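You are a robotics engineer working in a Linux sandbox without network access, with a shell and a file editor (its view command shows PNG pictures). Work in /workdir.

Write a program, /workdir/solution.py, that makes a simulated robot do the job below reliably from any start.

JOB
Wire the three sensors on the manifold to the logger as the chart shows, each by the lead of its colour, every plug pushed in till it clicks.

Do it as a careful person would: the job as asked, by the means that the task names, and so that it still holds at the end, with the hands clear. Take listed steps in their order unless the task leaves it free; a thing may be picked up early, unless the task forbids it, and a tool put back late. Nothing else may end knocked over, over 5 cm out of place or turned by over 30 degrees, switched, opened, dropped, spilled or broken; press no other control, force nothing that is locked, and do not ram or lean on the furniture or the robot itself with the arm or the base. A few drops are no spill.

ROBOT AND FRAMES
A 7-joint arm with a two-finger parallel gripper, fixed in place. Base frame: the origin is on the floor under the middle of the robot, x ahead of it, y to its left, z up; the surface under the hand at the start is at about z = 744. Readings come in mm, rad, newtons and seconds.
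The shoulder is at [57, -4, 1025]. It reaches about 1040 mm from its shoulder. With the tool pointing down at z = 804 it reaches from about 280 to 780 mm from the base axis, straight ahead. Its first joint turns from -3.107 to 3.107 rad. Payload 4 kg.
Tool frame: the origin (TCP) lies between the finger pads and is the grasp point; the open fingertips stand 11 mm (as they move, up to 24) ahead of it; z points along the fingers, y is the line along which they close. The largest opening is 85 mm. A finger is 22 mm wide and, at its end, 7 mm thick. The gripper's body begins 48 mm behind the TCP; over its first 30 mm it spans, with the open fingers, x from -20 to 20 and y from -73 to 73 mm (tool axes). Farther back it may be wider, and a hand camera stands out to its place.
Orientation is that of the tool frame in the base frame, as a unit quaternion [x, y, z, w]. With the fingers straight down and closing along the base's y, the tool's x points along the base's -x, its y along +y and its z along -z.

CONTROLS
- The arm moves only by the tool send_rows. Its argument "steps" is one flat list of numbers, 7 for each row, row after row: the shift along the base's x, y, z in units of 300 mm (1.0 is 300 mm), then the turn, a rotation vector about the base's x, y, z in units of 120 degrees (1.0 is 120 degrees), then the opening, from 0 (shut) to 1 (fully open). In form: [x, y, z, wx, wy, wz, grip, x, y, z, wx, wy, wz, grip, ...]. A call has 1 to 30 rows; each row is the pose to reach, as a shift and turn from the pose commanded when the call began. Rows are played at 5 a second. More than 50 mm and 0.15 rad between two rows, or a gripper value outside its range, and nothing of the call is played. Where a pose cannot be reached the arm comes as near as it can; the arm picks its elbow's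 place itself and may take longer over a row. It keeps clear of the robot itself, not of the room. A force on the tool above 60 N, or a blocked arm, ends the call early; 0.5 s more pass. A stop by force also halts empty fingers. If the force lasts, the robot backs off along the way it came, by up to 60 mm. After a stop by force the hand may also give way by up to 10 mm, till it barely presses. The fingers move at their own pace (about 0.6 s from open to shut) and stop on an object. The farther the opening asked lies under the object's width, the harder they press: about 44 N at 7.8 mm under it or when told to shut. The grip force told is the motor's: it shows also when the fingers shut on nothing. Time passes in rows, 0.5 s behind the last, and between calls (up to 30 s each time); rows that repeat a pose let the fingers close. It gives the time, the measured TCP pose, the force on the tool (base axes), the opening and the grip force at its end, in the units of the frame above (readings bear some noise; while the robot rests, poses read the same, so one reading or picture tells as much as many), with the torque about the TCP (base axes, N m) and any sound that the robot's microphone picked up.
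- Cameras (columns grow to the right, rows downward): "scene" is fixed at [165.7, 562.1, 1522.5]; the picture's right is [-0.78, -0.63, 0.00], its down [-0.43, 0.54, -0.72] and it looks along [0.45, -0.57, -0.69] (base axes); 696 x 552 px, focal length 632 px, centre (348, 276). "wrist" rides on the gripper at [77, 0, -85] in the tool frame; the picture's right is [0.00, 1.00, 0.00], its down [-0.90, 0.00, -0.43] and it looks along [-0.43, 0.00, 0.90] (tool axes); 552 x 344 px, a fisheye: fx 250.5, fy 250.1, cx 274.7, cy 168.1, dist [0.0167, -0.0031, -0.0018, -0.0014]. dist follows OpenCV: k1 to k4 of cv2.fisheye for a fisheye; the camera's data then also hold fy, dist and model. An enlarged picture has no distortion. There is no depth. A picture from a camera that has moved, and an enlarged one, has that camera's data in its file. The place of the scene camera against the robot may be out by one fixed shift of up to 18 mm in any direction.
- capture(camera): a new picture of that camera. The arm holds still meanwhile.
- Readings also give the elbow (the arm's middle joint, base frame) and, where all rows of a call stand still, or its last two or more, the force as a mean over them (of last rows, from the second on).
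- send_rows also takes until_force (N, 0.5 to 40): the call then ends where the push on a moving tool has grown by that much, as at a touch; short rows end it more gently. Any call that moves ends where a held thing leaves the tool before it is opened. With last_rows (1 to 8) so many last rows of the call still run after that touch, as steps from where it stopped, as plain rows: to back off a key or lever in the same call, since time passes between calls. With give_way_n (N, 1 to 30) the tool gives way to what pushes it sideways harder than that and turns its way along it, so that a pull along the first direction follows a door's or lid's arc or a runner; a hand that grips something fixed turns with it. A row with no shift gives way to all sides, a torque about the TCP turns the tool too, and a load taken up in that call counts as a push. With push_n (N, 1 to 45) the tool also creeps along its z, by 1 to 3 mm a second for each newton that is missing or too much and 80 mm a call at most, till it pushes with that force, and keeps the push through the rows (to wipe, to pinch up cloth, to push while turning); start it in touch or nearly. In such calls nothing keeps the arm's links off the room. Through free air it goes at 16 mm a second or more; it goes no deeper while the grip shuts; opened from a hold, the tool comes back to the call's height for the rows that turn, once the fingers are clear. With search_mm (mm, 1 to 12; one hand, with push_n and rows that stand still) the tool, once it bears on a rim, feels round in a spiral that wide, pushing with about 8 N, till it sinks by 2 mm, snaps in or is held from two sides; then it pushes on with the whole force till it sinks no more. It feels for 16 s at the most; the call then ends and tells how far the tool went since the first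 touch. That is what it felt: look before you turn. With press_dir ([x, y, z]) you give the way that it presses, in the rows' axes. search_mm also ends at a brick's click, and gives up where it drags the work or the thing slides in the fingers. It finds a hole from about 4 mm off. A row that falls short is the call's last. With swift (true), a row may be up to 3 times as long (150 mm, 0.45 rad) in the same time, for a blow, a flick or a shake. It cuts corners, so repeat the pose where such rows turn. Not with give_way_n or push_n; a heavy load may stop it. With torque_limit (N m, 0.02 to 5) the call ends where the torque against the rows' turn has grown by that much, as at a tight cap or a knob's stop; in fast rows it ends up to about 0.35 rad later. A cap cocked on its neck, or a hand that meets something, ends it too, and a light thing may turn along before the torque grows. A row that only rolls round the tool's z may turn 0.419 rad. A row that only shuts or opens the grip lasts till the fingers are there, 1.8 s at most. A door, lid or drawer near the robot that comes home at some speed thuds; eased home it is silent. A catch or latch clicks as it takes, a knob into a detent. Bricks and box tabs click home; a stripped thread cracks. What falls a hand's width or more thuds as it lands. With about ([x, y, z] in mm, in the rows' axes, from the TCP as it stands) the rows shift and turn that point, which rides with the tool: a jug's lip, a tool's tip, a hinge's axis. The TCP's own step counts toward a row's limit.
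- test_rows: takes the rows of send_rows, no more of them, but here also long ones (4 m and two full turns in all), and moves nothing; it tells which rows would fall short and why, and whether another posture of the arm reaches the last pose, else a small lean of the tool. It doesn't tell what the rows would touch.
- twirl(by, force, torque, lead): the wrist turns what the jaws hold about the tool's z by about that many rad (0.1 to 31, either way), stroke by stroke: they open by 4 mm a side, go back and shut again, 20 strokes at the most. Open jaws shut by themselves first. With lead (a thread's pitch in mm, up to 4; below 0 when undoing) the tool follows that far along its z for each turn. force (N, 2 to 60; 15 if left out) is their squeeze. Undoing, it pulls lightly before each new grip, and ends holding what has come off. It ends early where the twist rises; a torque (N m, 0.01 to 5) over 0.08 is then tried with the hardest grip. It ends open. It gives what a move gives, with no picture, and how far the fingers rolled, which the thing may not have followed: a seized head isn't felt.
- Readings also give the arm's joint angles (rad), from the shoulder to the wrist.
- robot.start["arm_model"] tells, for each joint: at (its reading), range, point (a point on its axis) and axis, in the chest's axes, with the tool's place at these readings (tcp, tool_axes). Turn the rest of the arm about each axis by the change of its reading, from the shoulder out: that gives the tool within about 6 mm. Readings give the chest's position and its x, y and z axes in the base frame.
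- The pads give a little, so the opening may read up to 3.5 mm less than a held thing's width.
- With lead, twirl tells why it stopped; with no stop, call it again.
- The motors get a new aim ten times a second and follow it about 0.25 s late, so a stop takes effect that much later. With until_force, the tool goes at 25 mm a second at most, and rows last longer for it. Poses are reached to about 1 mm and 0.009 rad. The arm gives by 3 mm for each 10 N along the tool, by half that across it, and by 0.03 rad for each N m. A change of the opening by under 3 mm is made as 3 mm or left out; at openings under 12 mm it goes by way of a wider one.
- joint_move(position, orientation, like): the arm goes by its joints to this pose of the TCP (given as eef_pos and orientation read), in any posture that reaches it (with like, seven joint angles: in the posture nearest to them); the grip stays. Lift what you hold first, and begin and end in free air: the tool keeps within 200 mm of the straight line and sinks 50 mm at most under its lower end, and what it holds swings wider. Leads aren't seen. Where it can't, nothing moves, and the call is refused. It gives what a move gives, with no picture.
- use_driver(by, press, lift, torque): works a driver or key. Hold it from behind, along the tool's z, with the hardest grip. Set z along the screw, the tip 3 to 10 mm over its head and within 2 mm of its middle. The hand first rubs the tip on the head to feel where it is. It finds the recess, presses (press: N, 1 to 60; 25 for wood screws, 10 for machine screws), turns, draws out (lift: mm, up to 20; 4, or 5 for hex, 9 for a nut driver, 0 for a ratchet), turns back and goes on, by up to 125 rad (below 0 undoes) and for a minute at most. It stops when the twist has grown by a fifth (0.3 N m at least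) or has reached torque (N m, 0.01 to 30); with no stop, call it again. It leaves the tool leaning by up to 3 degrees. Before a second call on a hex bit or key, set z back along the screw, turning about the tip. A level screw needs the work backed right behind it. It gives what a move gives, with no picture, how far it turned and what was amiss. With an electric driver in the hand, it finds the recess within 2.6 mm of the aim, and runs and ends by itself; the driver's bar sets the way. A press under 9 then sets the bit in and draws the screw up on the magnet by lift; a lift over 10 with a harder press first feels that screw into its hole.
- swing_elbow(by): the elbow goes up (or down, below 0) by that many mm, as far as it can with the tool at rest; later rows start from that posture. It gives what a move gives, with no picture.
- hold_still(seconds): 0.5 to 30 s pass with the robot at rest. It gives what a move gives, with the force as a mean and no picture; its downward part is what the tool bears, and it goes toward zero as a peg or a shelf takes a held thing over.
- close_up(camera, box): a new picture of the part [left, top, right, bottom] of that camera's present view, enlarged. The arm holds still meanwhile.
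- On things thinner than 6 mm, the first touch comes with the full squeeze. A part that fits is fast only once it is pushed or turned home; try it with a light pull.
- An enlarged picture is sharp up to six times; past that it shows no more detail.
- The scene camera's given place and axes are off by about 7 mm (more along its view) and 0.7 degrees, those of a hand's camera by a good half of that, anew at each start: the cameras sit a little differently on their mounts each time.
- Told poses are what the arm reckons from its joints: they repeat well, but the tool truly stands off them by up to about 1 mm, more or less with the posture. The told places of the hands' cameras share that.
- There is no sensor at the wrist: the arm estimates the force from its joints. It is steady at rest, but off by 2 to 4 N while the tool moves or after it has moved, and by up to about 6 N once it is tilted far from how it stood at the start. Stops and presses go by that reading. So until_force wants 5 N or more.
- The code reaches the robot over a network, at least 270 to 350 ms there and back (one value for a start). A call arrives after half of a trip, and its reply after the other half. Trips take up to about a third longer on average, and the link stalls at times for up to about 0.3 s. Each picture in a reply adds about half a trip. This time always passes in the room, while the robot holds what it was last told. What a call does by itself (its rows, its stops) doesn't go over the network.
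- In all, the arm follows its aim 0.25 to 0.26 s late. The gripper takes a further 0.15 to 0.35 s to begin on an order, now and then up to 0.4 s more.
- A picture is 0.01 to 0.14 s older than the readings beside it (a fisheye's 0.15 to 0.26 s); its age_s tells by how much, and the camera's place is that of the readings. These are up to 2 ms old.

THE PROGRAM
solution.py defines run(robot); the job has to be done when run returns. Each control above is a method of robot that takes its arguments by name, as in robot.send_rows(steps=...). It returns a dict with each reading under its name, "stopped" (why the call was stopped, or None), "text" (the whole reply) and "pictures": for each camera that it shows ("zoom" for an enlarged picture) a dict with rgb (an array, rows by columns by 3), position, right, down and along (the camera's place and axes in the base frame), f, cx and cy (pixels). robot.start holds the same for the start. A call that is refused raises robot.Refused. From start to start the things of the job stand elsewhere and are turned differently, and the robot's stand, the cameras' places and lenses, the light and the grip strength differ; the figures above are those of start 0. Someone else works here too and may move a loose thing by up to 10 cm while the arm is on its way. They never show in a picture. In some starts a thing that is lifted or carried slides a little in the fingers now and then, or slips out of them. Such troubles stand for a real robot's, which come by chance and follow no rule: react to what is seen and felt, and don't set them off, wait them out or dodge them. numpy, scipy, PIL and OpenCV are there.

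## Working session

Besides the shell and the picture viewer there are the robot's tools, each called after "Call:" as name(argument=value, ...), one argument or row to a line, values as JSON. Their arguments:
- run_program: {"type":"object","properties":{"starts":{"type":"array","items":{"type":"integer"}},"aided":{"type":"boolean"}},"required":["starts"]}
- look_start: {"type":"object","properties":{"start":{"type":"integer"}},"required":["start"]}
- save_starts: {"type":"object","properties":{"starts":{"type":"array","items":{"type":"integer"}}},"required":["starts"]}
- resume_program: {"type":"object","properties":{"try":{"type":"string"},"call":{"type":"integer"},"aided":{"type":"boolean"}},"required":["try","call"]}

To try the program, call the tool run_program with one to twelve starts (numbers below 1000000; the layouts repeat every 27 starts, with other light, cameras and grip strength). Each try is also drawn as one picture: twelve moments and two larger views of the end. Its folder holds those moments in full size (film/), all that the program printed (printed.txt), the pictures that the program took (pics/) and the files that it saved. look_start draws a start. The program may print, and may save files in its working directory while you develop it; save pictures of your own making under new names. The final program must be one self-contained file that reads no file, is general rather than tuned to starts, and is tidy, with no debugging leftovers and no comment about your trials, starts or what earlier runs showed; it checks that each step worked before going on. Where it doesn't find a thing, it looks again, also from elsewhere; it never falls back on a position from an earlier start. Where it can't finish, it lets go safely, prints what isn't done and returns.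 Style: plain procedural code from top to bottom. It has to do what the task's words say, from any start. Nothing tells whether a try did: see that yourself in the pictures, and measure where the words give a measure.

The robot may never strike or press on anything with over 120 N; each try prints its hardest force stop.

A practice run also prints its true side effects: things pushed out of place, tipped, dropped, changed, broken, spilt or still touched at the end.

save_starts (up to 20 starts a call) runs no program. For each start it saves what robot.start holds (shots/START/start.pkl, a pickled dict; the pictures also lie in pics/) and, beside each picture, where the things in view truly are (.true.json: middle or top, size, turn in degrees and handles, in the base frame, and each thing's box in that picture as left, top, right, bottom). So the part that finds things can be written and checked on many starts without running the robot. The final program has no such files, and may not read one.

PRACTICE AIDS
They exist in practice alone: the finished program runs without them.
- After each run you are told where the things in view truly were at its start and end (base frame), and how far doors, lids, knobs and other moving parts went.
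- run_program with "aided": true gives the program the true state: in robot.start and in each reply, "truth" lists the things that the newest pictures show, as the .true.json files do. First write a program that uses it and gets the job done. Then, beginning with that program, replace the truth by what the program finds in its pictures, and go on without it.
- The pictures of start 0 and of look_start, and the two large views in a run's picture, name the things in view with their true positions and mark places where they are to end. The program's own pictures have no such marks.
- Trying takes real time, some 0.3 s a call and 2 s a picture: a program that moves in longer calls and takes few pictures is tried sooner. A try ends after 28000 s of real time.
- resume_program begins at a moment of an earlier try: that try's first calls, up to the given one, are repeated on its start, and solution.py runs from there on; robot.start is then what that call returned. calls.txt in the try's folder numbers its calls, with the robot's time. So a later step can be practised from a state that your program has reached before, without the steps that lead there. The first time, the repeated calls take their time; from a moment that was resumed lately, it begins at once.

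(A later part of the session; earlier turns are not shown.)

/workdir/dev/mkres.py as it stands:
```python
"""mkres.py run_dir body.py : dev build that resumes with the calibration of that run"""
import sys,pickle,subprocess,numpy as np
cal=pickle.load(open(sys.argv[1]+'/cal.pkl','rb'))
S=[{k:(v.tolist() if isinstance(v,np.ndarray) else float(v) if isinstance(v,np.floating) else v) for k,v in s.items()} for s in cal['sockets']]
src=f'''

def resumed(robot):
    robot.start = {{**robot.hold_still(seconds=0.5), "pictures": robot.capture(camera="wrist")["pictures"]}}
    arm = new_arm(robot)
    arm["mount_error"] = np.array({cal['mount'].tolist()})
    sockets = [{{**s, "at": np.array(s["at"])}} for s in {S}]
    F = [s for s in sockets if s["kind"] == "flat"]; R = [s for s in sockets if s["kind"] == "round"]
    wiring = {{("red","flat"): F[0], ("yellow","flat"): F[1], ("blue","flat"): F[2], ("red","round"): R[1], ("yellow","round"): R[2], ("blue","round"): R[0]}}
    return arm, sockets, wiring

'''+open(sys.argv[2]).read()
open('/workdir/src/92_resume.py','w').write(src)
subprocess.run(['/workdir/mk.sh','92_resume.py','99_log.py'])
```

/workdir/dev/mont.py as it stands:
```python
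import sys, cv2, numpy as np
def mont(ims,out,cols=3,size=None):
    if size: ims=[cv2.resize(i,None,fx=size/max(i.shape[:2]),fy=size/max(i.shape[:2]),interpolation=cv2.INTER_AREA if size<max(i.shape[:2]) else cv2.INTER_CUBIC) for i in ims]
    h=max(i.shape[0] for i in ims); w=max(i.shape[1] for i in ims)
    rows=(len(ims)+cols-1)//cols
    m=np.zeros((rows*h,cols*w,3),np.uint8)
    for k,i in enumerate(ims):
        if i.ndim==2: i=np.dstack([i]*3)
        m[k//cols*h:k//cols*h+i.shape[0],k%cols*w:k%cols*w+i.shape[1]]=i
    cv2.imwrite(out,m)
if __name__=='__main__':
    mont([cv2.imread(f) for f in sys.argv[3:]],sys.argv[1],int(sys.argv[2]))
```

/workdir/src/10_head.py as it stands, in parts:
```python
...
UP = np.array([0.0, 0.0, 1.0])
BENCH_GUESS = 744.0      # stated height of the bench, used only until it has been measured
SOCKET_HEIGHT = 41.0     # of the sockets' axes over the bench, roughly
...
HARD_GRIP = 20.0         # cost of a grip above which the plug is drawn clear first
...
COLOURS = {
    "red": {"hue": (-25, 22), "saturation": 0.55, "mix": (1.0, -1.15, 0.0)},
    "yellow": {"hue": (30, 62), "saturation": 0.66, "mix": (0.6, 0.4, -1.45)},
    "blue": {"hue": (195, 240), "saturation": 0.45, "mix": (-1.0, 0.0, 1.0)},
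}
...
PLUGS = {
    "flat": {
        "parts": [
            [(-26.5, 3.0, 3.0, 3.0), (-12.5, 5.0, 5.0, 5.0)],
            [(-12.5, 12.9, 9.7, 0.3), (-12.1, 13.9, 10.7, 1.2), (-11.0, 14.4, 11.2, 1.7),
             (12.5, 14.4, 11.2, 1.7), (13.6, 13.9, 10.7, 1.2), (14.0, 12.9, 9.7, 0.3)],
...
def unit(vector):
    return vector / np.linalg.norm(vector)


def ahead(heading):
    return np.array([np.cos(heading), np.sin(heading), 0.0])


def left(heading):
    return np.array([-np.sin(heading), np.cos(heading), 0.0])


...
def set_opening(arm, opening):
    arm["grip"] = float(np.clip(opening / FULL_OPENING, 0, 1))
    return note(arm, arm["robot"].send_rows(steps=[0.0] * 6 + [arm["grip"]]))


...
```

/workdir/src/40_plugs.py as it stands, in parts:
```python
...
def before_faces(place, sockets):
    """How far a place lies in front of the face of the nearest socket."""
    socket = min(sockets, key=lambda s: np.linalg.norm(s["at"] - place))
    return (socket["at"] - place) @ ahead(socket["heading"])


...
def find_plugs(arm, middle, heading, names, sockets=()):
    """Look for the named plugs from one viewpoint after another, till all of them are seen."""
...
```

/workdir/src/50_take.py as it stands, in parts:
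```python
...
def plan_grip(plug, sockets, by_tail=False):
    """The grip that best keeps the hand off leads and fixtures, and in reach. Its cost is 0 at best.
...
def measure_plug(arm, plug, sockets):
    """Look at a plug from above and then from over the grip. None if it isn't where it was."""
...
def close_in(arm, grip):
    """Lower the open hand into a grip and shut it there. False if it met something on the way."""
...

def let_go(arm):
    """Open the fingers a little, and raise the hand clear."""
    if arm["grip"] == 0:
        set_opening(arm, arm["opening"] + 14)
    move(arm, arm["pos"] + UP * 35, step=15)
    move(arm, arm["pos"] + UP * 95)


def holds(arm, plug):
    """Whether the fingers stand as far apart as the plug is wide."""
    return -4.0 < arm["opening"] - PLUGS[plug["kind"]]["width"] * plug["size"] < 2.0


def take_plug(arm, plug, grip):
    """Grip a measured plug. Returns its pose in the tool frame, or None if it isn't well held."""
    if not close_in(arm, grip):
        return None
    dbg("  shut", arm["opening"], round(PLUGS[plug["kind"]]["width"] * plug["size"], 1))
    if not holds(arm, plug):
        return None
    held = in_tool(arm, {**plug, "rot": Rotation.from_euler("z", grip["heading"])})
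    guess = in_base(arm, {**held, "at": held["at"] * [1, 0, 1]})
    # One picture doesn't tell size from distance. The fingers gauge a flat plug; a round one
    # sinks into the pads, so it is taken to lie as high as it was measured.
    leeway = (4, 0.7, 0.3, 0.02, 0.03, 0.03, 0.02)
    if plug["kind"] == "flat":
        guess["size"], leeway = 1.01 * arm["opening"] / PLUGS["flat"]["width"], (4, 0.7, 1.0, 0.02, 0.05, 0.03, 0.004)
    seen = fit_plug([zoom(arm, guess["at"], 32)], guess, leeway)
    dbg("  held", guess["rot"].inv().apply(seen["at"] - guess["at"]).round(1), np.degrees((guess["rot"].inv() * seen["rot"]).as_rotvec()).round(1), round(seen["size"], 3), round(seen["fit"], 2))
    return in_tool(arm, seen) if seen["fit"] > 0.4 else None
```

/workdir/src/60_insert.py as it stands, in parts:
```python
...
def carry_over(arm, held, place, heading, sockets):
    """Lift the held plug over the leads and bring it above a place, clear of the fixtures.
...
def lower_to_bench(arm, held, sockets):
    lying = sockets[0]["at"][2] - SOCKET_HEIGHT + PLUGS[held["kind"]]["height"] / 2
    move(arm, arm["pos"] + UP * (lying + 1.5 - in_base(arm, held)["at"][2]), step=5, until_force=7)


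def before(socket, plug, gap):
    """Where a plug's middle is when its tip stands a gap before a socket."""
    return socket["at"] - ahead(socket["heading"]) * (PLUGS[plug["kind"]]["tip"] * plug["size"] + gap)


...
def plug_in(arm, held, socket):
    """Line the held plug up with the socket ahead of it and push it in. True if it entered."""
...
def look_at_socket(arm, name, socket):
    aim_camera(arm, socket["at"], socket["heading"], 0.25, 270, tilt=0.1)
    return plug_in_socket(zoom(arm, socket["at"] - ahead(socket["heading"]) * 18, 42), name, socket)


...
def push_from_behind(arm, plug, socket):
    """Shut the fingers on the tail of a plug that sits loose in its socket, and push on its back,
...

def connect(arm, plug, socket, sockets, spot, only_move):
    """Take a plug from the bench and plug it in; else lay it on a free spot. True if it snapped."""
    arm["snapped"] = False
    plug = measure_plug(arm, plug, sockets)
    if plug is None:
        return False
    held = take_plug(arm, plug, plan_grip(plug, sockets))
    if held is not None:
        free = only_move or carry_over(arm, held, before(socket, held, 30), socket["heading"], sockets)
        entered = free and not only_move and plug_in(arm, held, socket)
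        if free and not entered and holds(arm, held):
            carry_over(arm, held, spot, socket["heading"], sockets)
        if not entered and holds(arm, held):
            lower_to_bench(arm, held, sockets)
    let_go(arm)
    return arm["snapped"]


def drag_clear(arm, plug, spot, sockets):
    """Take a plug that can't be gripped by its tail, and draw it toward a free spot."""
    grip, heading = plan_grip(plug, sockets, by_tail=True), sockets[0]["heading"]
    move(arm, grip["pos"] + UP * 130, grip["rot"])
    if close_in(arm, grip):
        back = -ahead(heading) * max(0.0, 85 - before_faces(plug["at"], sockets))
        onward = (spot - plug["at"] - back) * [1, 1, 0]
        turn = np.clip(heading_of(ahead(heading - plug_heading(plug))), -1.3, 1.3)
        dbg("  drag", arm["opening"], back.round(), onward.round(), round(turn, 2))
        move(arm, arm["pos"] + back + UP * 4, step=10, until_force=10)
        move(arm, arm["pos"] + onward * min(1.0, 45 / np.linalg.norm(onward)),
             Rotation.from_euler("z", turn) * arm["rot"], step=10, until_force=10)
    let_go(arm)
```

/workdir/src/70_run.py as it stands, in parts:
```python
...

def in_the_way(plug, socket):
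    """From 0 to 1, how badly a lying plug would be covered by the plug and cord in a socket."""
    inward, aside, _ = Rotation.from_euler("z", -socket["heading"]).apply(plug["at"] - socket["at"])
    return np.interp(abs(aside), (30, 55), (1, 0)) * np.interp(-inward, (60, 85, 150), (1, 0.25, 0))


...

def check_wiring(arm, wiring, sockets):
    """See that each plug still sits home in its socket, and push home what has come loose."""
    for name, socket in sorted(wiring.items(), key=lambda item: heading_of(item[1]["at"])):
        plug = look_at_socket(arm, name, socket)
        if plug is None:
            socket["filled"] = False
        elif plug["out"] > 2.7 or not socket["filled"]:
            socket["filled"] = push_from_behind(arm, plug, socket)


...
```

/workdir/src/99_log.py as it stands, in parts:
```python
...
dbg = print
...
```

View /workdir/dev/m0.png

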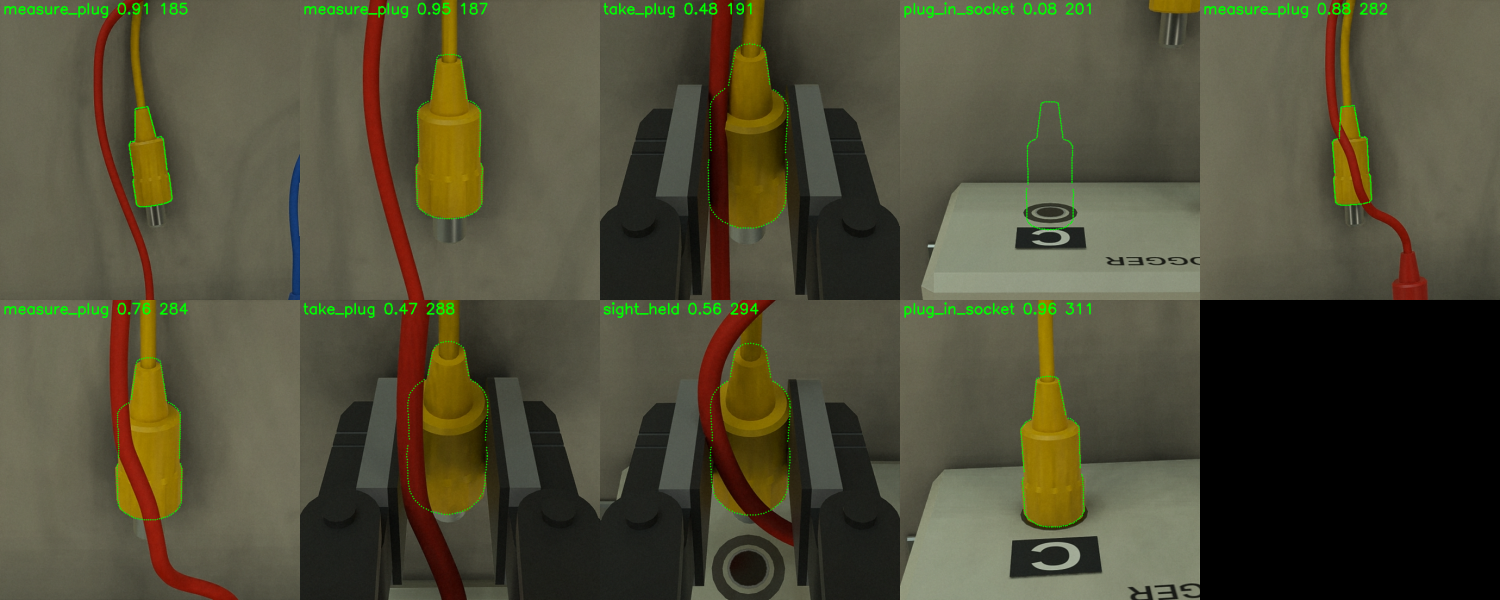

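View /workdir/runs/023_start134/film.png

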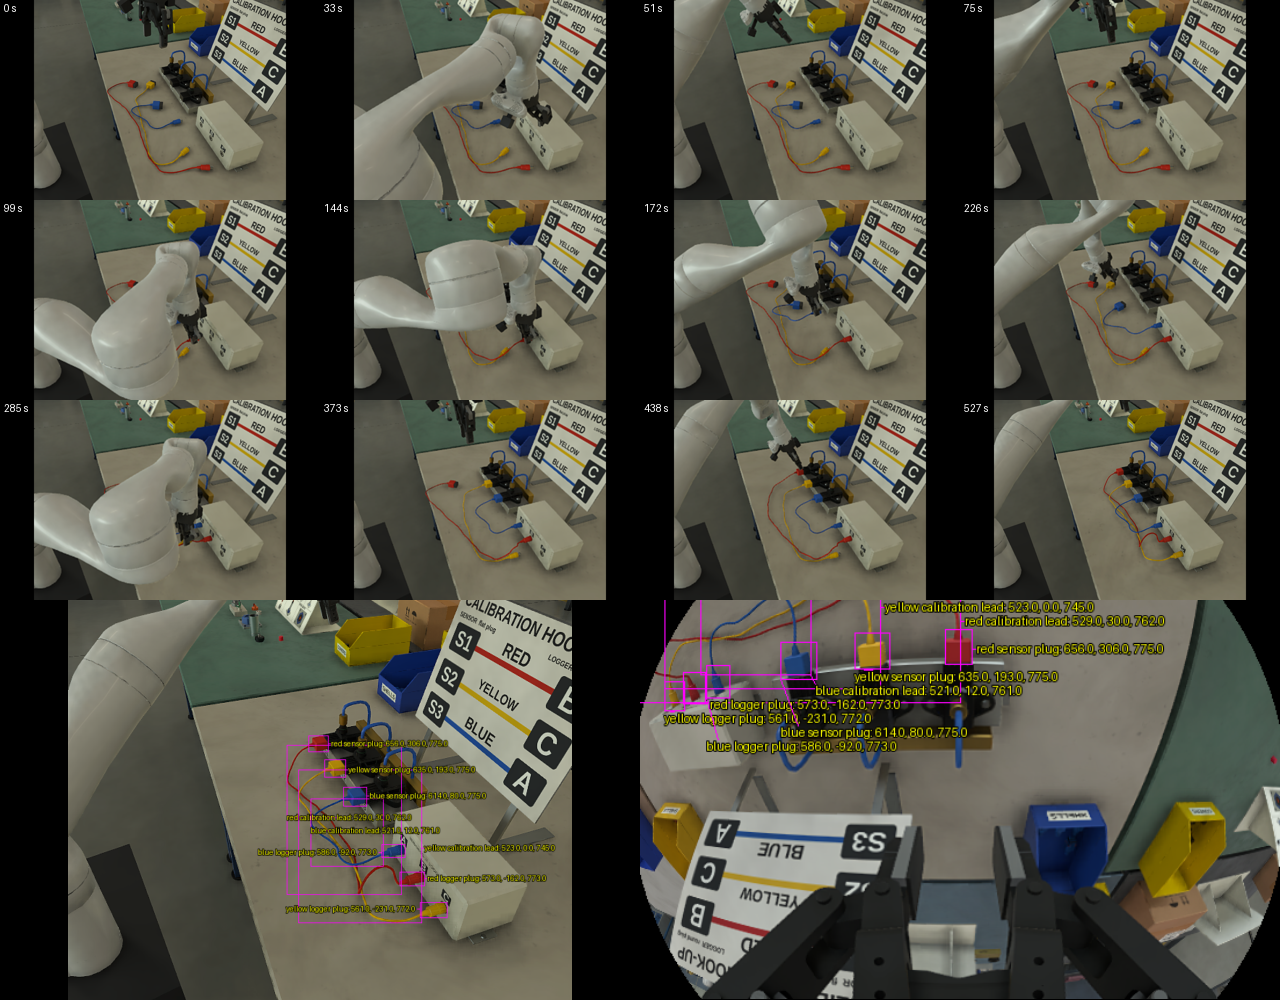

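```bash
cd /workdir; python - <<'E'
p='src/70_run.py'; s=open(p).read()
a=s.index('def in_the_way'); b=s.index('def check_wiring')
s=s[:a]+'''def outward_of(socket, sockets):
    """The way along a socket's row that leads away from the other row."""
    across = left(socket["heading"])
    return across * np.sign(sum((socket["at"] - s["at"]) @ across for s in sockets if s["kind"] != socket["kind"]))


def free_spot(socket, aside, others):
    """A place on the bench before a socket, shifted aside, and clear of other plugs."""
    spots = [socket["at"] + aside - ahead(socket["heading"]) * out for out in (85, 70, 105, 130)]
    return max(spots, key=lambda spot: min([65, *(np.linalg.norm((spot - p["at"])[:2]) for p in others)]))


def choose_plug(plugs, wiring, sockets, tries):
    """The plug to take next, and how far outward of which socket to lay it if it is only in the way.
    The leads lie one round the other. They are wired from the innermost on, and outer plugs are
    first laid farther out, so that no cord is drawn over a plug that has yet to be taken."""
    places = {name: plugs.get(name, socket)["at"] for name, socket in wiring.items()}
    span = {colour: np.linalg.norm(places[colour, "flat"] - places[colour, "round"]) for colour in COLOURS}
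    name, *others = sorted(plugs, key=lambda name: (tries[name] // 5, span[name[0]]))
    socket, depth = wiring[name], max(140.0, before_faces(places[name], sockets) + 70)
    outward, aside = outward_of(socket, sockets), 0.0
    for other in others:
        if (other[1] == name[1] and tries[other] < 3 and before_faces(places[other], sockets) < depth
                and -110 < (places[other] - socket["at"]) @ outward < aside + 42):
            name, aside = other, aside + 68
    return name, socket, outward * aside


def wire_up(arm, wiring, sockets):
    """Plug in the loose plugs one by one, looking at the bench anew for each."""
    heading = sockets[0]["heading"]
    middle = np.mean([socket["at"] for socket in sockets], 0) - ahead(heading) * 125 - UP * SOCKET_HEIGHT
    tries = dict.fromkeys(wiring, 0)
    while names := [name for name, socket in wiring.items() if not socket["filled"] and tries[name] < 9]:
        plugs = find_plugs(arm, middle, heading, names, sockets)
        if not plugs:
            return
        name, socket, aside = choose_plug(plugs, wiring, sockets, tries)
        plug = plugs.pop(name)
        dbg(name, plug["at"].round(), aside.round(), tries[name])
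        spot = free_spot(socket, aside, plugs.values())
        if plan_grip(plug, sockets)["cost"] > HARD_GRIP or tries[name] in (4, 7):
            drag_clear(arm, plug, spot, sockets)
        elif socket is not wiring[name]:
            dbg("  drag aside")
            lay_aside(arm, plug, spot, sockets)
        else:
            socket["size"] = plug["size"]
            socket["filled"] = connect(arm, plug, socket, sockets, spot)
            if not socket["filled"] and (loose := look_at_socket(arm, name, socket)):
                socket["filled"] = push_from_behind(arm, loose, socket)
        tries[name] += 1


'''+s[b:]
open(p,'w').write(s)

p='src/60_insert.py'; s=open(p).read()
a=s.index('def connect'); b=s.index('def drag_clear')
s=s[:a]+'''def connect(arm, plug, socket, sockets, spot):
    """Take a plug from the bench and plug it in; else lay it on a free spot. True if it snapped."""
    arm["snapped"] = False
    held = take_plug(arm, plug, sockets)
    if held is not None:
        free = carry_over(arm, held, before(socket, held, 30), socket["heading"], sockets)
        entered = free and plug_in(arm, held, socket)
        if free and not entered and holds(arm, held):
            carry_over(arm, held, spot, socket["heading"], sockets)
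        if not entered:
            lower_to_bench(arm, held, sockets)
    let_go(arm)
    return arm["snapped"]


def lay_aside(arm, plug, spot, sockets):
    held = take_plug(arm, plug, sockets)
    if held is not None:
        carry_over(arm, held, spot, sockets[0]["heading"], sockets)
        lower_to_bench(arm, held, sockets)
    let_go(arm)


'''+s[b:]
s=s.replace('''    lying = sockets[0]["at"][2] - SOCKET_HEIGHT + PLUGS[held["kind"]]["height"] / 2
    move(arm, arm["pos"]''','''    lying = sockets[0]["at"][2] - SOCKET_HEIGHT + PLUGS[held["kind"]]["height"] / 2
    if arm["opening"] > 8:
        move(arm, arm["pos"]''')
open(p,'w').write(s)

p='src/50_take.py'; s=open(p).read()
s=s.replace('''def take_plug(arm, plug, grip):
    """Grip a measured plug. Returns its pose in the tool frame, or None if it isn't well held."""
    if not close_in(arm, grip):
        return None
''','''def take_plug(arm, plug, sockets):
    """Measure and grip a plug. Returns its pose in the tool frame, or None if it isn't well held."""
    plug = measure_plug(arm, plug, sockets)
    if plug is None:
        return None
    grip = plan_grip(plug, sockets)
    if not close_in(arm, grip):
        return None
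''')
a=s.index('def let_go'); b=s.index('def holds')
s=s[:a]+'''def let_go(arm):
    """Open the fingers a little and raise the hand clear. A cord that has caught on a finger is
    slackened and twisted off."""
    if arm["grip"] == 0:
        set_opening(arm, arm["opening"] + 16)
    top, rot = arm["pos"] + UP * np.clip(CLEAR_HEIGHT - arm["pos"][2], 0, 140), arm["rot"]
    for force, turn in ((9, 0.6), (9, -0.6), (12, 1.1), (12, -1.1), (18, 0), (25, 0)):
        if arm["pos"][2] > top[2] - 10 or not move(arm, top, step=5, until_force=force)["stopped"]:
            return
        dbg("  snag", (arm["pos"] - top).round(), arm["force"])
        move(arm, arm["pos"] + unit(arm["force"] + [0, 0, -0.01]) * 8, step=8)
        if arm["pos"][2] > top[2] - 90:
            move(arm, arm["pos"], Rotation.from_euler("z", turn) * rot, until_force=force)


'''+s[b:]
open(p,'w').write(s)
p='src/10_head.py'; s=open(p).read()
s=s.replace('''RIM = ''','''CLEAR_HEIGHT = BENCH_GUESS + 200
RIM = ''')
open(p,'w').write(s)
E
cat > dev/b1.py <<'E'
def run(robot):
    arm, sockets, wiring = resumed(robot)
    arm["grip"] = 32.3 / 85
    global move
    _move = move
    def move(arm, *a, **k):
        r = _move(arm, *a, **k)
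        if "until_force" in k: robot.capture(camera="wrist")
        return r
    let_go(arm)
    print(arm["pos"], arm["force"])
E
python dev/mkres.py runs/023_start134 dev/b1.py
```

```text
(no output)
```

Call:
resume_program(
  try="023_start134",
  call=268,
)

```text
start 134: the program ran to its end; ended at 521 s after 9 calls; force stops 0; side effects: none; picture: runs/025_start134/film.png
truly, at the start (base frame, mm): red calibration lead middle [409.0, 84.0, 734.0]; red sensor plug middle [506.0, 323.0, 743.0], turned -144.0 degrees; red logger plug middle [512.0, -232.0, 740.0], turned -121.0 degrees; yellow calibration lead middle [440.0, 41.0, 734.0]; yellow sensor plug middle [579.0, 266.0, 743.0], turned -62.0 degrees; yellow logger plug middle [491.0, -146.0, 740.0], turned -76.0 degrees; blue calibration lead middle [460.0, 84.0, 737.0]; blue sensor plug middle [529.0, 120.0, 743.0], turned -126.0 degrees; blue logger plug middle [549.0, -8.0, 740.0], turned -101.0 degrees
truly, at the end (base frame, mm): red calibration lead middle [525.0, 17.0, 752.0]; red sensor plug middle [656.0, 306.0, 775.0], turned -100.0 degrees; red logger plug middle [573.0, -162.0, 773.0], turned -99.0 degrees; yellow calibration lead middle [518.0, 0.0, 745.0]; yellow sensor plug middle [635.0, 193.0, 775.0], turned -100.0 degrees; yellow logger plug middle [561.0, -231.0, 772.0], turned -101.0 degrees; blue calibration lead middle [521.0, 11.0, 759.0]; blue sensor plug middle [614.0, 80.0, 775.0], turned -100.0 degrees; blue logger plug middle [586.0, -92.0, 773.0], turned -101.0 degrees
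[ 551.8 -227.4  930.7] [-0.3  3.8 -2.3]
```

```bash
cd /workdir; cat runs/025_start134/out.txt; cut -c1-110 runs/025_start134/log.txt; python dev/mont.py dev/m0.png 3 $(ls runs/025_start134/pics/*wrist.png | tail -9)
```

```text
  snag [ -1.   4. -72.] [-3.7  2.4 -4.1]
[ 551.8 -227.4  930.7] [-0.3  3.8 -2.3]
hold_still 507.8 {} [551.7, -227.8, 790.8] F [-2.8, 0.9, -1.1] op 32.3 q [-1.1, 1.2, -1.2, 1.8, -1.7, -1.1, -0
send_rows 512.3 {'until_force': 9} [551.1, -224.0, 859.3] F [-3.7, 2.4, -4.1] op 32.3 q [-1.1, 1.1, -1.3, 1.7,
send_rows 514.0 {} [547.0, -222.0, 854.2] F [-0.4, 1.4, -1.2] op 32.3 q [-1.1, 1.1, -1.3, 1.7, -1.8, -1.1, -0.
send_rows 516.0 {'until_force': 9} [546.9, -222.1, 854.2] F [-1.1, 2.3, -2.1] op 32.3 q [-1.2, 1.2, -1.5, 1.7,
send_rows 520.7 {'until_force': 9} [551.8, -227.4, 930.7] F [-0.3, 3.8, -2.3] op 32.3 q [-1.2, 1.1, -1.6, 1.6,
```

View /workdir/dev/m0.png

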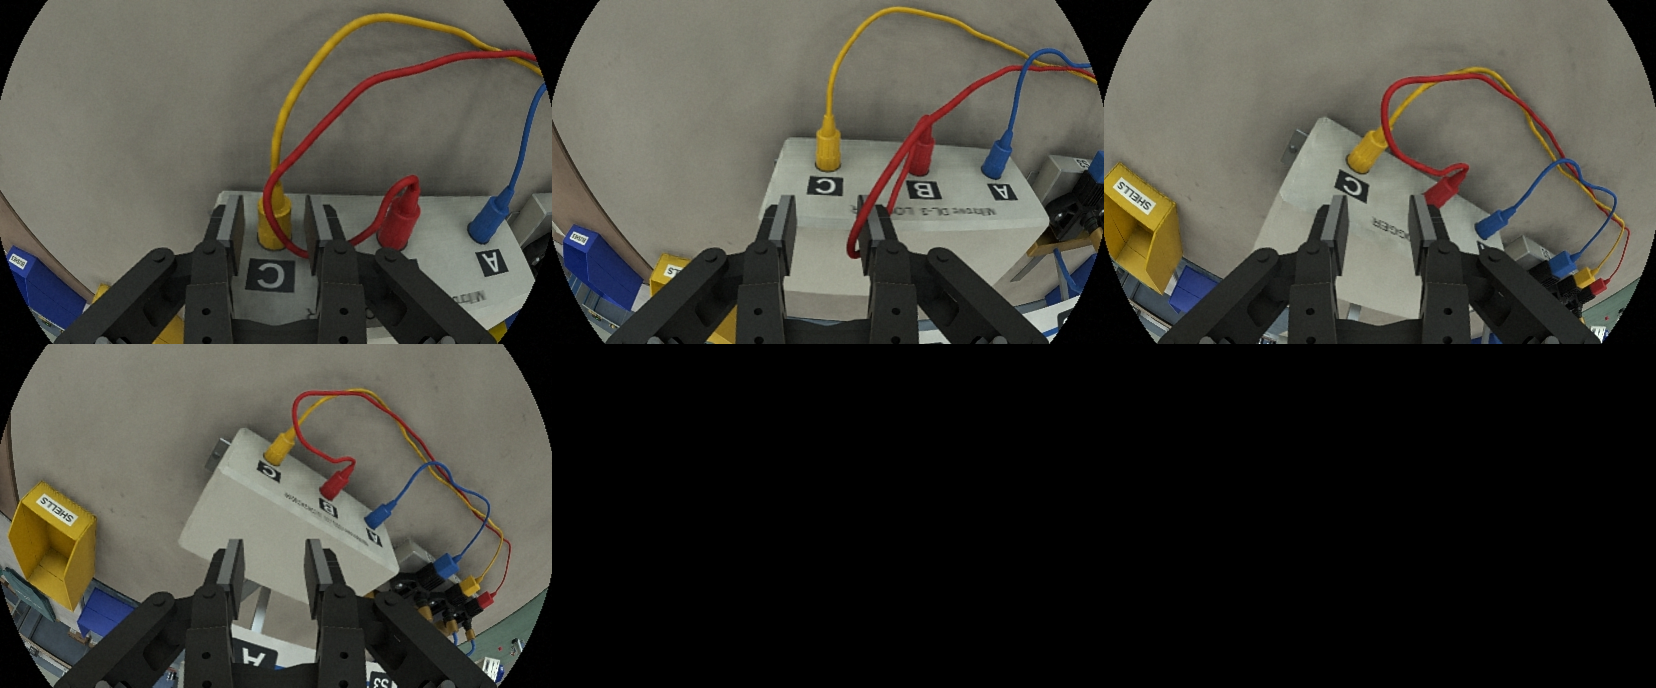

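```bash
cd /workdir && cat mk.sh && wc -l src/*.py && cat src/10_head.py src/20_sockets.py
```

```text
#!/bin/bash
cd /workdir/src; cat 10_head.py 20_sockets.py 30_chart.py 40_plugs.py 50_take.py 60_insert.py 70_run.py $@ > ../solution.py
  267 src/10_head.py
  177 src/20_sockets.py
  101 src/30_chart.py
  196 src/40_plugs.py
  156 src/50_take.py
  196 src/60_insert.py
  118 src/70_run.py
   23 src/90_look.py
   21 src/91_test.py
   22 src/92_resume.py
   46 src/99_log.py
 1323 total
"""Wire the three sensors on the manifold to the logger as the chart shows.

The hand's camera finds the sockets, reads the chart and measures each plug. Every plug is
taken by its sides, lined up with its socket in one picture, and pushed in till it snaps.
Lengths are in mm, angles in rad, forces in N.
"""
from itertools import combinations, permutations, product

import cv2
import numpy as np
from scipy.optimize import least_squares
from scipy.spatial.transform import Rotation

UP = np.array([0.0, 0.0, 1.0])
BENCH_GUESS = 744.0      # stated height of the bench, used only until it has been measured
SOCKET_HEIGHT = 41.0     # of the sockets' axes over the bench, roughly
CLEAR_HEIGHT = BENCH_GUESS + 200
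RIM = (28.3, 20.0)       # width and height of the light line round a sensor's socket
FULL_OPENING = 85.0
FINGERTIP = 24.0         # how far the nearly shut fingertips stand ahead of the TCP
FINGER_CORNER = np.array([-11.0, 0.0, FINGERTIP])    # their foremost point, in the tool frame
SHOULDER = np.array([57.0, -4.0, 1025.0])
HAND_LENGTH = 309.0      # from the wrist's middle to the TCP
WRIST_REACH = (265.0, 715.0)
PLUG_BACK = -12.5        # where a plug's body ends and its tail begins
HARD_GRIP = 20.0         # cost of a grip above which the plug is drawn clear first
HARDEST_PRESS = 45.0     # that the arm holds by itself
PUSHES_BY_THE_SIDES = (19, 19, 25, 25, 31, 31, 36, 36)
PUSHES_FROM_BEHIND = (13, 22, 30, 30, 36, 36, 41, 41, 45, 45, 49, 52, 52)

# Hue range (degrees) and least saturation of each lead, and the mix of R, G and B that is
# high on the lead and low on bench, fingers and fittings.
COLOURS = {
    "red": {"hue": (-25, 22), "saturation": 0.55, "mix": (1.0, -1.15, 0.0)},
    "yellow": {"hue": (30, 62), "saturation": 0.66, "mix": (0.6, 0.4, -1.45)},
    "blue": {"hue": (195, 240), "saturation": 0.45, "mix": (-1.0, 0.0, 1.0)},
}

# Shapes of the plugs at size 1, with x from the cord to the tip. A part is the convex hull of
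# its sections, each (x, half width, half height, corner radius).
PLUGS = {
    "flat": {
        "parts": [
            [(-26.5, 3.0, 3.0, 3.0), (-12.5, 5.0, 5.0, 5.0)],
            [(-12.5, 12.9, 9.7, 0.3), (-12.1, 13.9, 10.7, 1.2), (-11.0, 14.4, 11.2, 1.7),
             (12.5, 14.4, 11.2, 1.7), (13.6, 13.9, 10.7, 1.2), (14.0, 12.9, 9.7, 0.3)],
        ],
        "width": 30.0, "height": 22.4, "shoulder": 14.0, "tip": 26.5,
        "hold": -3.0, "sunk": 2.0, "leans": (0.45, 0.3, 0.55, 0.15),
    },
    "round": {
        "parts": [
            [(-25.5, 3.0, 3.0, 3.0), (-12.5, 5.0, 5.0, 5.0)],
            [(-12.5, 7.4, 7.4, 7.4), (-11.5, 8.2, 8.2, 8.2), (4.0, 8.2, 8.2, 8.2)],
            [(2.5, 8.2, 8.2, 8.2), (4.5, 8.9, 8.9, 8.9), (15.0, 8.9, 8.9, 8.9), (16.0, 8.0, 8.0, 8.0)],
        ],
        "width": 18.0, "height": 18.0, "shoulder": 16.0, "tip": 26.0,
        "hold": -4.0, "sunk": 4.5, "leans": (0.25, 0.15, 0.35, 0.08),
    },
}

# Views of a row of sockets, as (turn, lean, distance, tilt). The last ones are spares.
SOCKET_VIEWS = ((0, 0.65, 340, 0.05), (0, 0.6, 215, 0.38), (0.55, 0.4, 240, 0.3), (0, 0.2, 240, 0.42),
                (-0.55, 0.4, 240, 0.3), (-0.25, 0.55, 260, 0.35), (0.25, 0.55, 260, 0.35))

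# Views of the bench, as (swing about the base, shift forward, turn, lean).
BENCH_VIEWS = ((0, 0, 0, 0.1), (0, 30, 0, 0.5), (0.4, 0, 0, 0.1), (-0.4, 0, 0, 0.1), (0, -130, 0, 0.05),
               (0, 60, 0.5, 0.55), (0, 60, -0.5, 0.55))


# ---------------------------------------------------------------- geometry

def unit(vector):
    return vector / np.linalg.norm(vector)


def ahead(heading):
    return np.array([np.cos(heading), np.sin(heading), 0.0])


def left(heading):
    return np.array([-np.sin(heading), np.cos(heading), 0.0])


def heading_of(vector):
    return np.arctan2(vector[1], vector[0])


def tool_rotation(heading, lean):
    """Fingers down and leaning forward along the heading, with the camera behind them."""
    return Rotation.from_euler("ZY", [heading, np.pi - lean])


def project(picture, points):
    offset = np.asarray(points, float) - picture["position"]
    x, y, z = offset @ picture["right"], offset @ picture["down"], offset @ picture["along"]
    if "dist" in picture:
        radius = np.maximum(np.hypot(x, y), 1e-9)
        angle = np.arctan2(radius, z)
        scale = angle * np.polyval([*picture["dist"][::-1], 1.0], angle ** 2) / radius
    else:
        scale = 1.0 / np.maximum(z, 1e-3)
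    return np.stack([picture["cx"] + picture["f"] * x * scale,
                     picture["cy"] + picture.get("fy", picture["f"]) * y * scale], -1)


def camera_axes(picture):
    return np.array([picture["right"], picture["down"], picture["along"]]).T


def camera_rays(picture, pixels):
    """Rays through pixels of an undistorted picture, in the camera's own axes."""
    flat = (np.asarray(pixels, float) - [picture["cx"], picture["cy"]]) / picture["f"]
    return np.concatenate([flat, np.ones_like(flat[..., :1])], -1)


def onto_plane(picture, pixels, point, normal=UP):
    rays = camera_rays(picture, pixels) @ camera_axes(picture).T
    return picture["position"] + rays * ((point - picture["position"]) @ normal / (rays @ normal))[..., None]


def pixels_per_mm(picture, point):
    return picture["f"] / ((point - picture["position"]) @ picture["along"])


def sample(image, pixels, outside=0):
    pixels = np.asarray(pixels, np.float32)
    return cv2.remap(image, pixels[..., 0], pixels[..., 1], cv2.INTER_LINEAR, borderValue=outside)


def plane_grid(middle, across, down, half_width, half_height, step):
    columns = np.arange(-half_width, half_width + step / 2, step)
    rows = np.arange(-half_height, half_height + step / 2, step)
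    return middle + columns[None, :, None] * across + rows[:, None, None] * down


def grey(picture):
    return picture["rgb"].astype(np.float32).mean(2)


def colour_masks(picture):
    smooth = cv2.GaussianBlur(picture["rgb"].astype(np.float32) / 255, (0, 0), 0.8)
    hue, saturation, value = cv2.split(cv2.cvtColor(smooth, cv2.COLOR_RGB2HSV))
    hue = (hue + 60) % 360 - 60
    return {name: ((hue > c["hue"][0]) & (hue < c["hue"][1]) & (saturation > c["saturation"])
                   & (value > 0.16)).astype(np.uint8) for name, c in COLOURS.items()}


# ---------------------------------------------------------------- arm and camera

def new_arm(robot):
    """What is known of the arm: its last readings, and the hand's camera in the tool frame."""
    arm = {"robot": robot, "grip": 1.0, "mount_error": np.zeros(6)}
    note(arm, robot.start)
    wrist = robot.start["pictures"]["wrist"]
    arm["lens"] = wrist
    arm["camera_at"] = arm["rot"].inv().apply(wrist["position"] - arm["pos"])
    arm["camera_axes"] = arm["rot"].inv().as_matrix() @ camera_axes(wrist)
    return arm


def note(arm, reply):
    arm["pos"] = np.array(reply["eef_pos"], float)
    arm["rot"] = Rotation.from_quat(reply["orientation"])
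    arm["force"] = np.array(reply["force"], float)
    arm["opening"] = reply["opening"]
    arm["joints"] = reply["joint angles"]
    arm["snapped"] = arm.get("snapped") or "snap" in str(reply.get("heard"))
    return reply


def move(arm, pos, rot=None, step=40.0, **options):
    """Go straight to a pose, in rows of at most the given length."""
    rot = arm["rot"] if rot is None else rot
    while True:
        shift = pos - arm["pos"]
        turn = (rot * arm["rot"].inv()).as_rotvec()
        count = int(max(1, np.ceil(np.linalg.norm(shift) / step), np.ceil(np.linalg.norm(turn) / 0.12)))
        parts = [min(1.0, row / count) for row in range(1, min(count, 29) + 2)]
        rows = [[*(shift * part / 300), *(turn * part / np.radians(120)), arm["grip"]] for part in parts]
        before = arm["pos"]
        reply = note(arm, arm["robot"].send_rows(steps=np.ravel(rows).tolist(), **options))
        if parts[-1] == 1.0 or reply["stopped"] or np.linalg.norm(arm["pos"] - before) < step:
            return reply


def set_opening(arm, opening):
    arm["grip"] = float(np.clip(opening / FULL_OPENING, 0, 1))
    return note(arm, arm["robot"].send_rows(steps=[0.0] * 6 + [arm["grip"]]))


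def press(arm, direction, force, shift=np.zeros(3), turn=np.zeros(3), **options):
    """Push along a direction with a force, after a small shift and turn."""
    row = [*(shift / 300).tolist(), *(turn / np.radians(120)).tolist(), arm["grip"]]
    return note(arm, arm["robot"].send_rows(steps=row * 6, push_n=force, press_dir=direction.tolist(), **options))


def out_of_reach(pos, rot):
    """By how much a pose lies too far from the shoulder, or too near to it."""
    distance = np.linalg.norm(pos - rot.apply([0, 0, HAND_LENGTH]) - SHOULDER)
    return max(0.0, WRIST_REACH[0] - distance, distance - WRIST_REACH[1])


def free_the_wrist(arm, heading):
    """Take the posture in which the hand can turn far to both sides of the way it reaches."""
    for reach, height in ((540, 1100), (590, 1120), (500, 1150)):
        try:
            note(arm, arm["robot"].joint_move(
                position=(ahead(heading) * reach + UP * height).tolist(),
                orientation=tool_rotation(heading, 0.85).as_quat().tolist(),
                like=[heading - 1.1, 0.85, -1.5, 1.9, -2.0, -0.9, -1.0]))
            return True
        except arm["robot"].Refused:
            continue
    return False


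def keep_elbow_out(arm):
    """With the elbow out to the right, the wrist stays clear of its limits and its dead point."""
    joints = arm["joints"]
    if joints[5] > 0 or joints[2] > 0:
        free_the_wrist(arm, heading_of(arm["pos"]))
    elif -np.sin(joints[1]) * np.sin(joints[2]) < 0.5 and joints[6] > -2.0:
        note(arm, arm["robot"].swing_elbow(by=-60))


def share_wrist_load(arm):
    """Swing the elbow till two wrist joints share a forward push; one alone is too weak for it."""
    for _ in range(4):
        roll, pitch, twist = arm["joints"][4:]
        on_roll, on_pitch = abs(np.sin(twist) * np.sin(pitch)), abs(np.cos(twist))
        if on_roll > max(0.66, on_pitch + 0.15) and roll > -2.55:
            note(arm, arm["robot"].swing_elbow(by=30))
        elif on_pitch > max(0.66, on_roll + 0.2):
            note(arm, arm["robot"].swing_elbow(by=-40))


def aim_camera(arm, target, heading, lean, distance, tilt=0.25):
    """Look at a target along a line that is tilted forward from the fingers, clear of them."""
    keep_elbow_out(arm)
    sight = np.array([-np.sin(tilt), 0.0, np.cos(tilt)])
    rots = [tool_rotation(heading, lean + more) for more in (0, 0.08, -0.08, 0.16, -0.16, 0.24)]
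    poses = [(target - rot.apply(arm["camera_at"] + distance * sight), rot) for rot in rots]
    move(arm, *min(poses, key=lambda pose: out_of_reach(*pose)))


def remounted(picture, error):
    """The picture with its camera shifted and turned by the error of the mount."""
    axes = camera_axes(picture)
    right, down, along = (axes @ Rotation.from_rotvec(error[3:]).as_matrix()).T
    return {**picture, "position": picture["position"] + axes @ error[:3],
            "right": right, "down": down, "along": along}


def zoom(arm, target, half_size):
    """An enlarged picture from the hand's camera, of so many mm to each side of a target."""
    right, down, along = (arm["rot"].as_matrix() @ arm["camera_axes"]).T
    view = remounted({**arm["lens"], "position": arm["pos"] + arm["rot"].apply(arm["camera_at"]),
                      "right": right, "down": down, "along": along}, arm["mount_error"])
    height, width = view["rgb"].shape[:2]
    half = view["f"] * np.arctan(half_size / np.linalg.norm(target - view["position"]))
    half = np.clip(half, 46, height / 2 - 1)
    u, v = np.clip(project(view, target), half, [width - 1 - half, height - 1 - half])
    box = [float(edge) for edge in (u - half, v - half, u + half, v + half)]
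    return remounted(arm["robot"].close_up(camera="wrist", box=box)["pictures"]["zoom"], arm["mount_error"])


# ---------------------------------------------------------------- sockets

def find_rings(picture):
    """Middles of the logger's sockets: a dark hole in a light ring in a dark ring."""
    image = cv2.GaussianBlur(grey(picture), (0, 0), 0.7)
    paper = cv2.morphologyEx(image, cv2.MORPH_CLOSE, np.ones((61, 61), np.uint8))
    found = []
    for level in (0.62, 0.5, 0.72, 0.4):
        contours, tree = cv2.findContours((image < level * paper).astype(np.uint8),
                                          cv2.RETR_TREE, cv2.CHAIN_APPROX_NONE)
        for index, outer in enumerate(contours):
            ring = tree[0][index][2]
            hole = tree[0][ring][2] if ring >= 0 else -1
            if hole < 0 or len(outer) < 40 or min(len(contours[ring]), len(contours[hole])) < 12:
                continue
            middle, (short, long), _ = cv2.fitEllipse(outer)
            area = cv2.contourArea(outer)
            inner = np.array([cv2.fitEllipse(contours[k])[0] for k in (ring, hole)])
            if (abs(area / (np.pi * short * long / 4) - 1) < 0.04 and short > 0.35 * long
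                    and 0.12 < cv2.contourArea(contours[hole]) / area < 0.42
                    and np.abs(inner - middle).max() < 0.07 * long
                    and all(np.linalg.norm(inner[0] - other) > 6 for other in found)):
                found.append(inner[0])
    return found


def face_grid(middle, heading, half_width, half_height, step):
    return plane_grid(middle, -left(heading), -UP, half_width, half_height, step)


def face_patch(picture, middle, heading, half_width, half_height):
    """A part of an upright face, as seen squarely from the front."""
    return sample(grey(picture), project(picture, face_grid(middle, heading, half_width, half_height, 0.2)))


def is_frame(window):
    """Whether a light line runs along each of the four edges of a window."""
    rows, columns = np.median(window, 1), np.median(window, 0)
    return min(rows[:10].max(), rows[-10:].max(), columns[:10].max(), columns[-10:].max()) > 0.05


def light_frames(patch, step):
    """The score, row and column of each thin light rectangle of about a rim's size."""
    ground = cv2.morphologyEx(cv2.GaussianBlur(patch, (0, 0), 1), cv2.MORPH_OPEN, np.ones((11, 11), np.uint8))
    lines = np.clip(np.log((patch + 10) / (ground + 10)), 0, 0.35)
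    best, halves = np.zeros_like(lines), np.zeros((*lines.shape, 2), int)
    for size in np.arange(0.82, 1.28, 0.02):
        w, h = (int(round(side * size / step / 2)) + 5 for side in RIM)
        frame = cv2.rectangle(np.zeros((2 * h + 1, 2 * w + 1), np.float32), (5, 5), (2 * w - 5, 2 * h - 5), 1)
        score = cv2.matchTemplate(lines, cv2.GaussianBlur(frame, (0, 0), 1.5), cv2.TM_CCOEFF_NORMED)
        score = np.pad(score, ((h,), (w,)))
        halves[score > np.maximum(best, 0.5)] = w, h
        best = np.maximum(best, score)
    found = []
    for v, u in np.argwhere((best > 0.5) & (best == cv2.dilate(best, np.ones((41, 41), np.uint8)))):
        w, h = halves[v, u]
        if is_frame(lines[v - h:v + h + 1, u - w:u + w + 1]):
            found.append((best[v, u], v, u))
    return found


def find_rims(picture, place, heading, reach, turns):
    """Middles of the sensors' sockets: thin light rectangles on an upright face round a place."""
    step, found = 0.25, []
    for turn in turns:
        pixels = project(picture, face_grid(place, heading + turn, reach + 20, 0.7 * reach + 20, step))
        found += [(score, pixels[v, u]) for score, v, u in light_frames(sample(grey(picture), pixels), step)]
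    middles = []
    for _, middle in sorted(found, key=lambda entry: -entry[0]):
        if all(np.linalg.norm(middle - other) > 10 * pixels_per_mm(picture, place) for other in middles):
            middles.append(middle)
    return middles


def find_sockets(picture, kind, place, heading, reach, turns=(0,)):
    return find_rims(picture, place, heading, reach, turns) if kind == "flat" else find_rings(picture)


def row_of_three(points):
    """The three points that best form an evenly spaced row, from the robot's left to its right."""
    best, least = None, 9.0
    for trio in combinations(points, 3):
        for middle in range(3):
            first, last = (trio[k] for k in range(3) if k != middle)
            bend = np.linalg.norm((first + last) / 2 - trio[middle])
            if bend < least and 90 < np.linalg.norm(first - last) < 290:
                best, least = np.array([first, trio[middle], last]), bend
    if best is not None and np.cross(best[2], best[0])[2] < 0:
        best = best[::-1]
    return best


def row_heading(row):
    """The way in which plugs go into a row of sockets."""
    return heading_of(row[0] - row[2]) - np.pi / 2


def spot_row(arm, kind, target, heading):
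    """The rough places of a row of sockets, if it is in view from before a target."""
    aim_camera(arm, target, heading, 0.55, 330, tilt=0.3)
    points, row = [], None
    for offset in (0, 115, -115):
        middle = target + left(heading) * offset
        picture = zoom(arm, middle, 90)
        pixels = find_sockets(picture, kind, middle, heading, 90, (-0.2, -0.1, 0, 0.1, 0.2))
        points += [onto_plane(picture, pixel, target) for pixel in pixels]
        row = row_of_three(points)
        if row is not None:
            break
    return row


def sight_row(arm, kind, row):
    """Sights of each socket of a row from several sides. None if one of them doesn't show."""
    sights, seen = [], np.zeros(3, int)
    for number, (turn, lean, distance, tilt) in enumerate(SOCKET_VIEWS):
        if (number >= 5 and seen.min() >= 4) or number - seen.min() >= 4:
            break
        aim_camera(arm, row[1], row_heading(row) + turn, lean, distance, tilt)
        for index, place in enumerate(row):
            picture = zoom(arm, place, 45)
            pixels = [pixel for pixel in find_sockets(picture, kind, place, row_heading(row), 22)
                      if np.linalg.norm(pixel - project(picture, place)) < 22 * pixels_per_mm(picture, place)]
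            if pixels:
                sights.append((kind, index, picture, pixels[0]))
                seen[index] += 1
    return sights if seen.min() >= 2 else None


def search_row(arm, kind, place, heading):
    """Look for a row of sockets round a place, from one viewpoint after another."""
    for forward, aside, turn in ((0, 0, 0), (0, 0, 0.4), (0, 0, -0.4), (-90, 0, 0), (90, 0, 0),
                                 (0, 220, 0), (0, -220, 0), (0, 440, 0), (0, -440, 0)):
        row = spot_row(arm, kind, place + ahead(heading) * forward + left(heading) * aside, heading + turn)
        sights = None if row is None else sight_row(arm, kind, row)
        if sights:
            return row, sights
        dbg("  no row", kind, row)
    return None, []


def triangulate(rows, sights):
    """The sockets' places and the error of the camera's mount that best explain all sights."""
    kinds = list(rows)

    def misfit(x):
        places = x[6:].reshape(-1, 3, 3)
        misses = []
        for kind, index, picture, pixel in sights:
            camera = remounted(picture, x[:6])
            ray = unit(camera_axes(camera) @ camera_rays(camera, pixel))
            misses.append(np.cross(places[kinds.index(kind), index] - camera["position"], ray))
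        return np.r_[np.ravel(misses) / 0.3, x[:3] / [3.0, 3.0, 6.0], x[3:6] / 0.005, (x[6:] - guess[6:]) / 30.0]

    guess = np.r_[np.zeros(6), np.ravel(list(rows.values()))]
    fit = least_squares(misfit, guess, loss="soft_l1", x_scale="jac")
    misses = np.linalg.norm(fit.fun[:3 * len(sights)].reshape(-1, 3), axis=1) * 0.3
    return dict(zip(kinds, fit.x[6:].reshape(-1, 3, 3))), fit.x[:6], misses


def measure_sockets(arm, rows, sights):
    """The sockets' exact places, if the sights agree. This also calibrates the hand's camera."""
    rows, arm["mount_error"], misses = triangulate(rows, sights)
    dbg(f"sockets measured: {len(sights)} sights, worst miss {misses.max():.2f} mm, camera off by {arm['mount_error'][:3].round(1)} mm")

    sockets = []
    for kind, row in rows.items():
        for index, place in enumerate(row):
            views = [remounted(s[2], arm["mount_error"]) for s, miss in zip(sights, misses)
                     if s[:2] == (kind, index) and miss < 1.5]
            if len(views) < 2:
                return None
            sockets.append({"kind": kind, "at": place, "heading": row_heading(row), "views": views,
                            "size": 1.03, "filled": False})
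    return sockets
```

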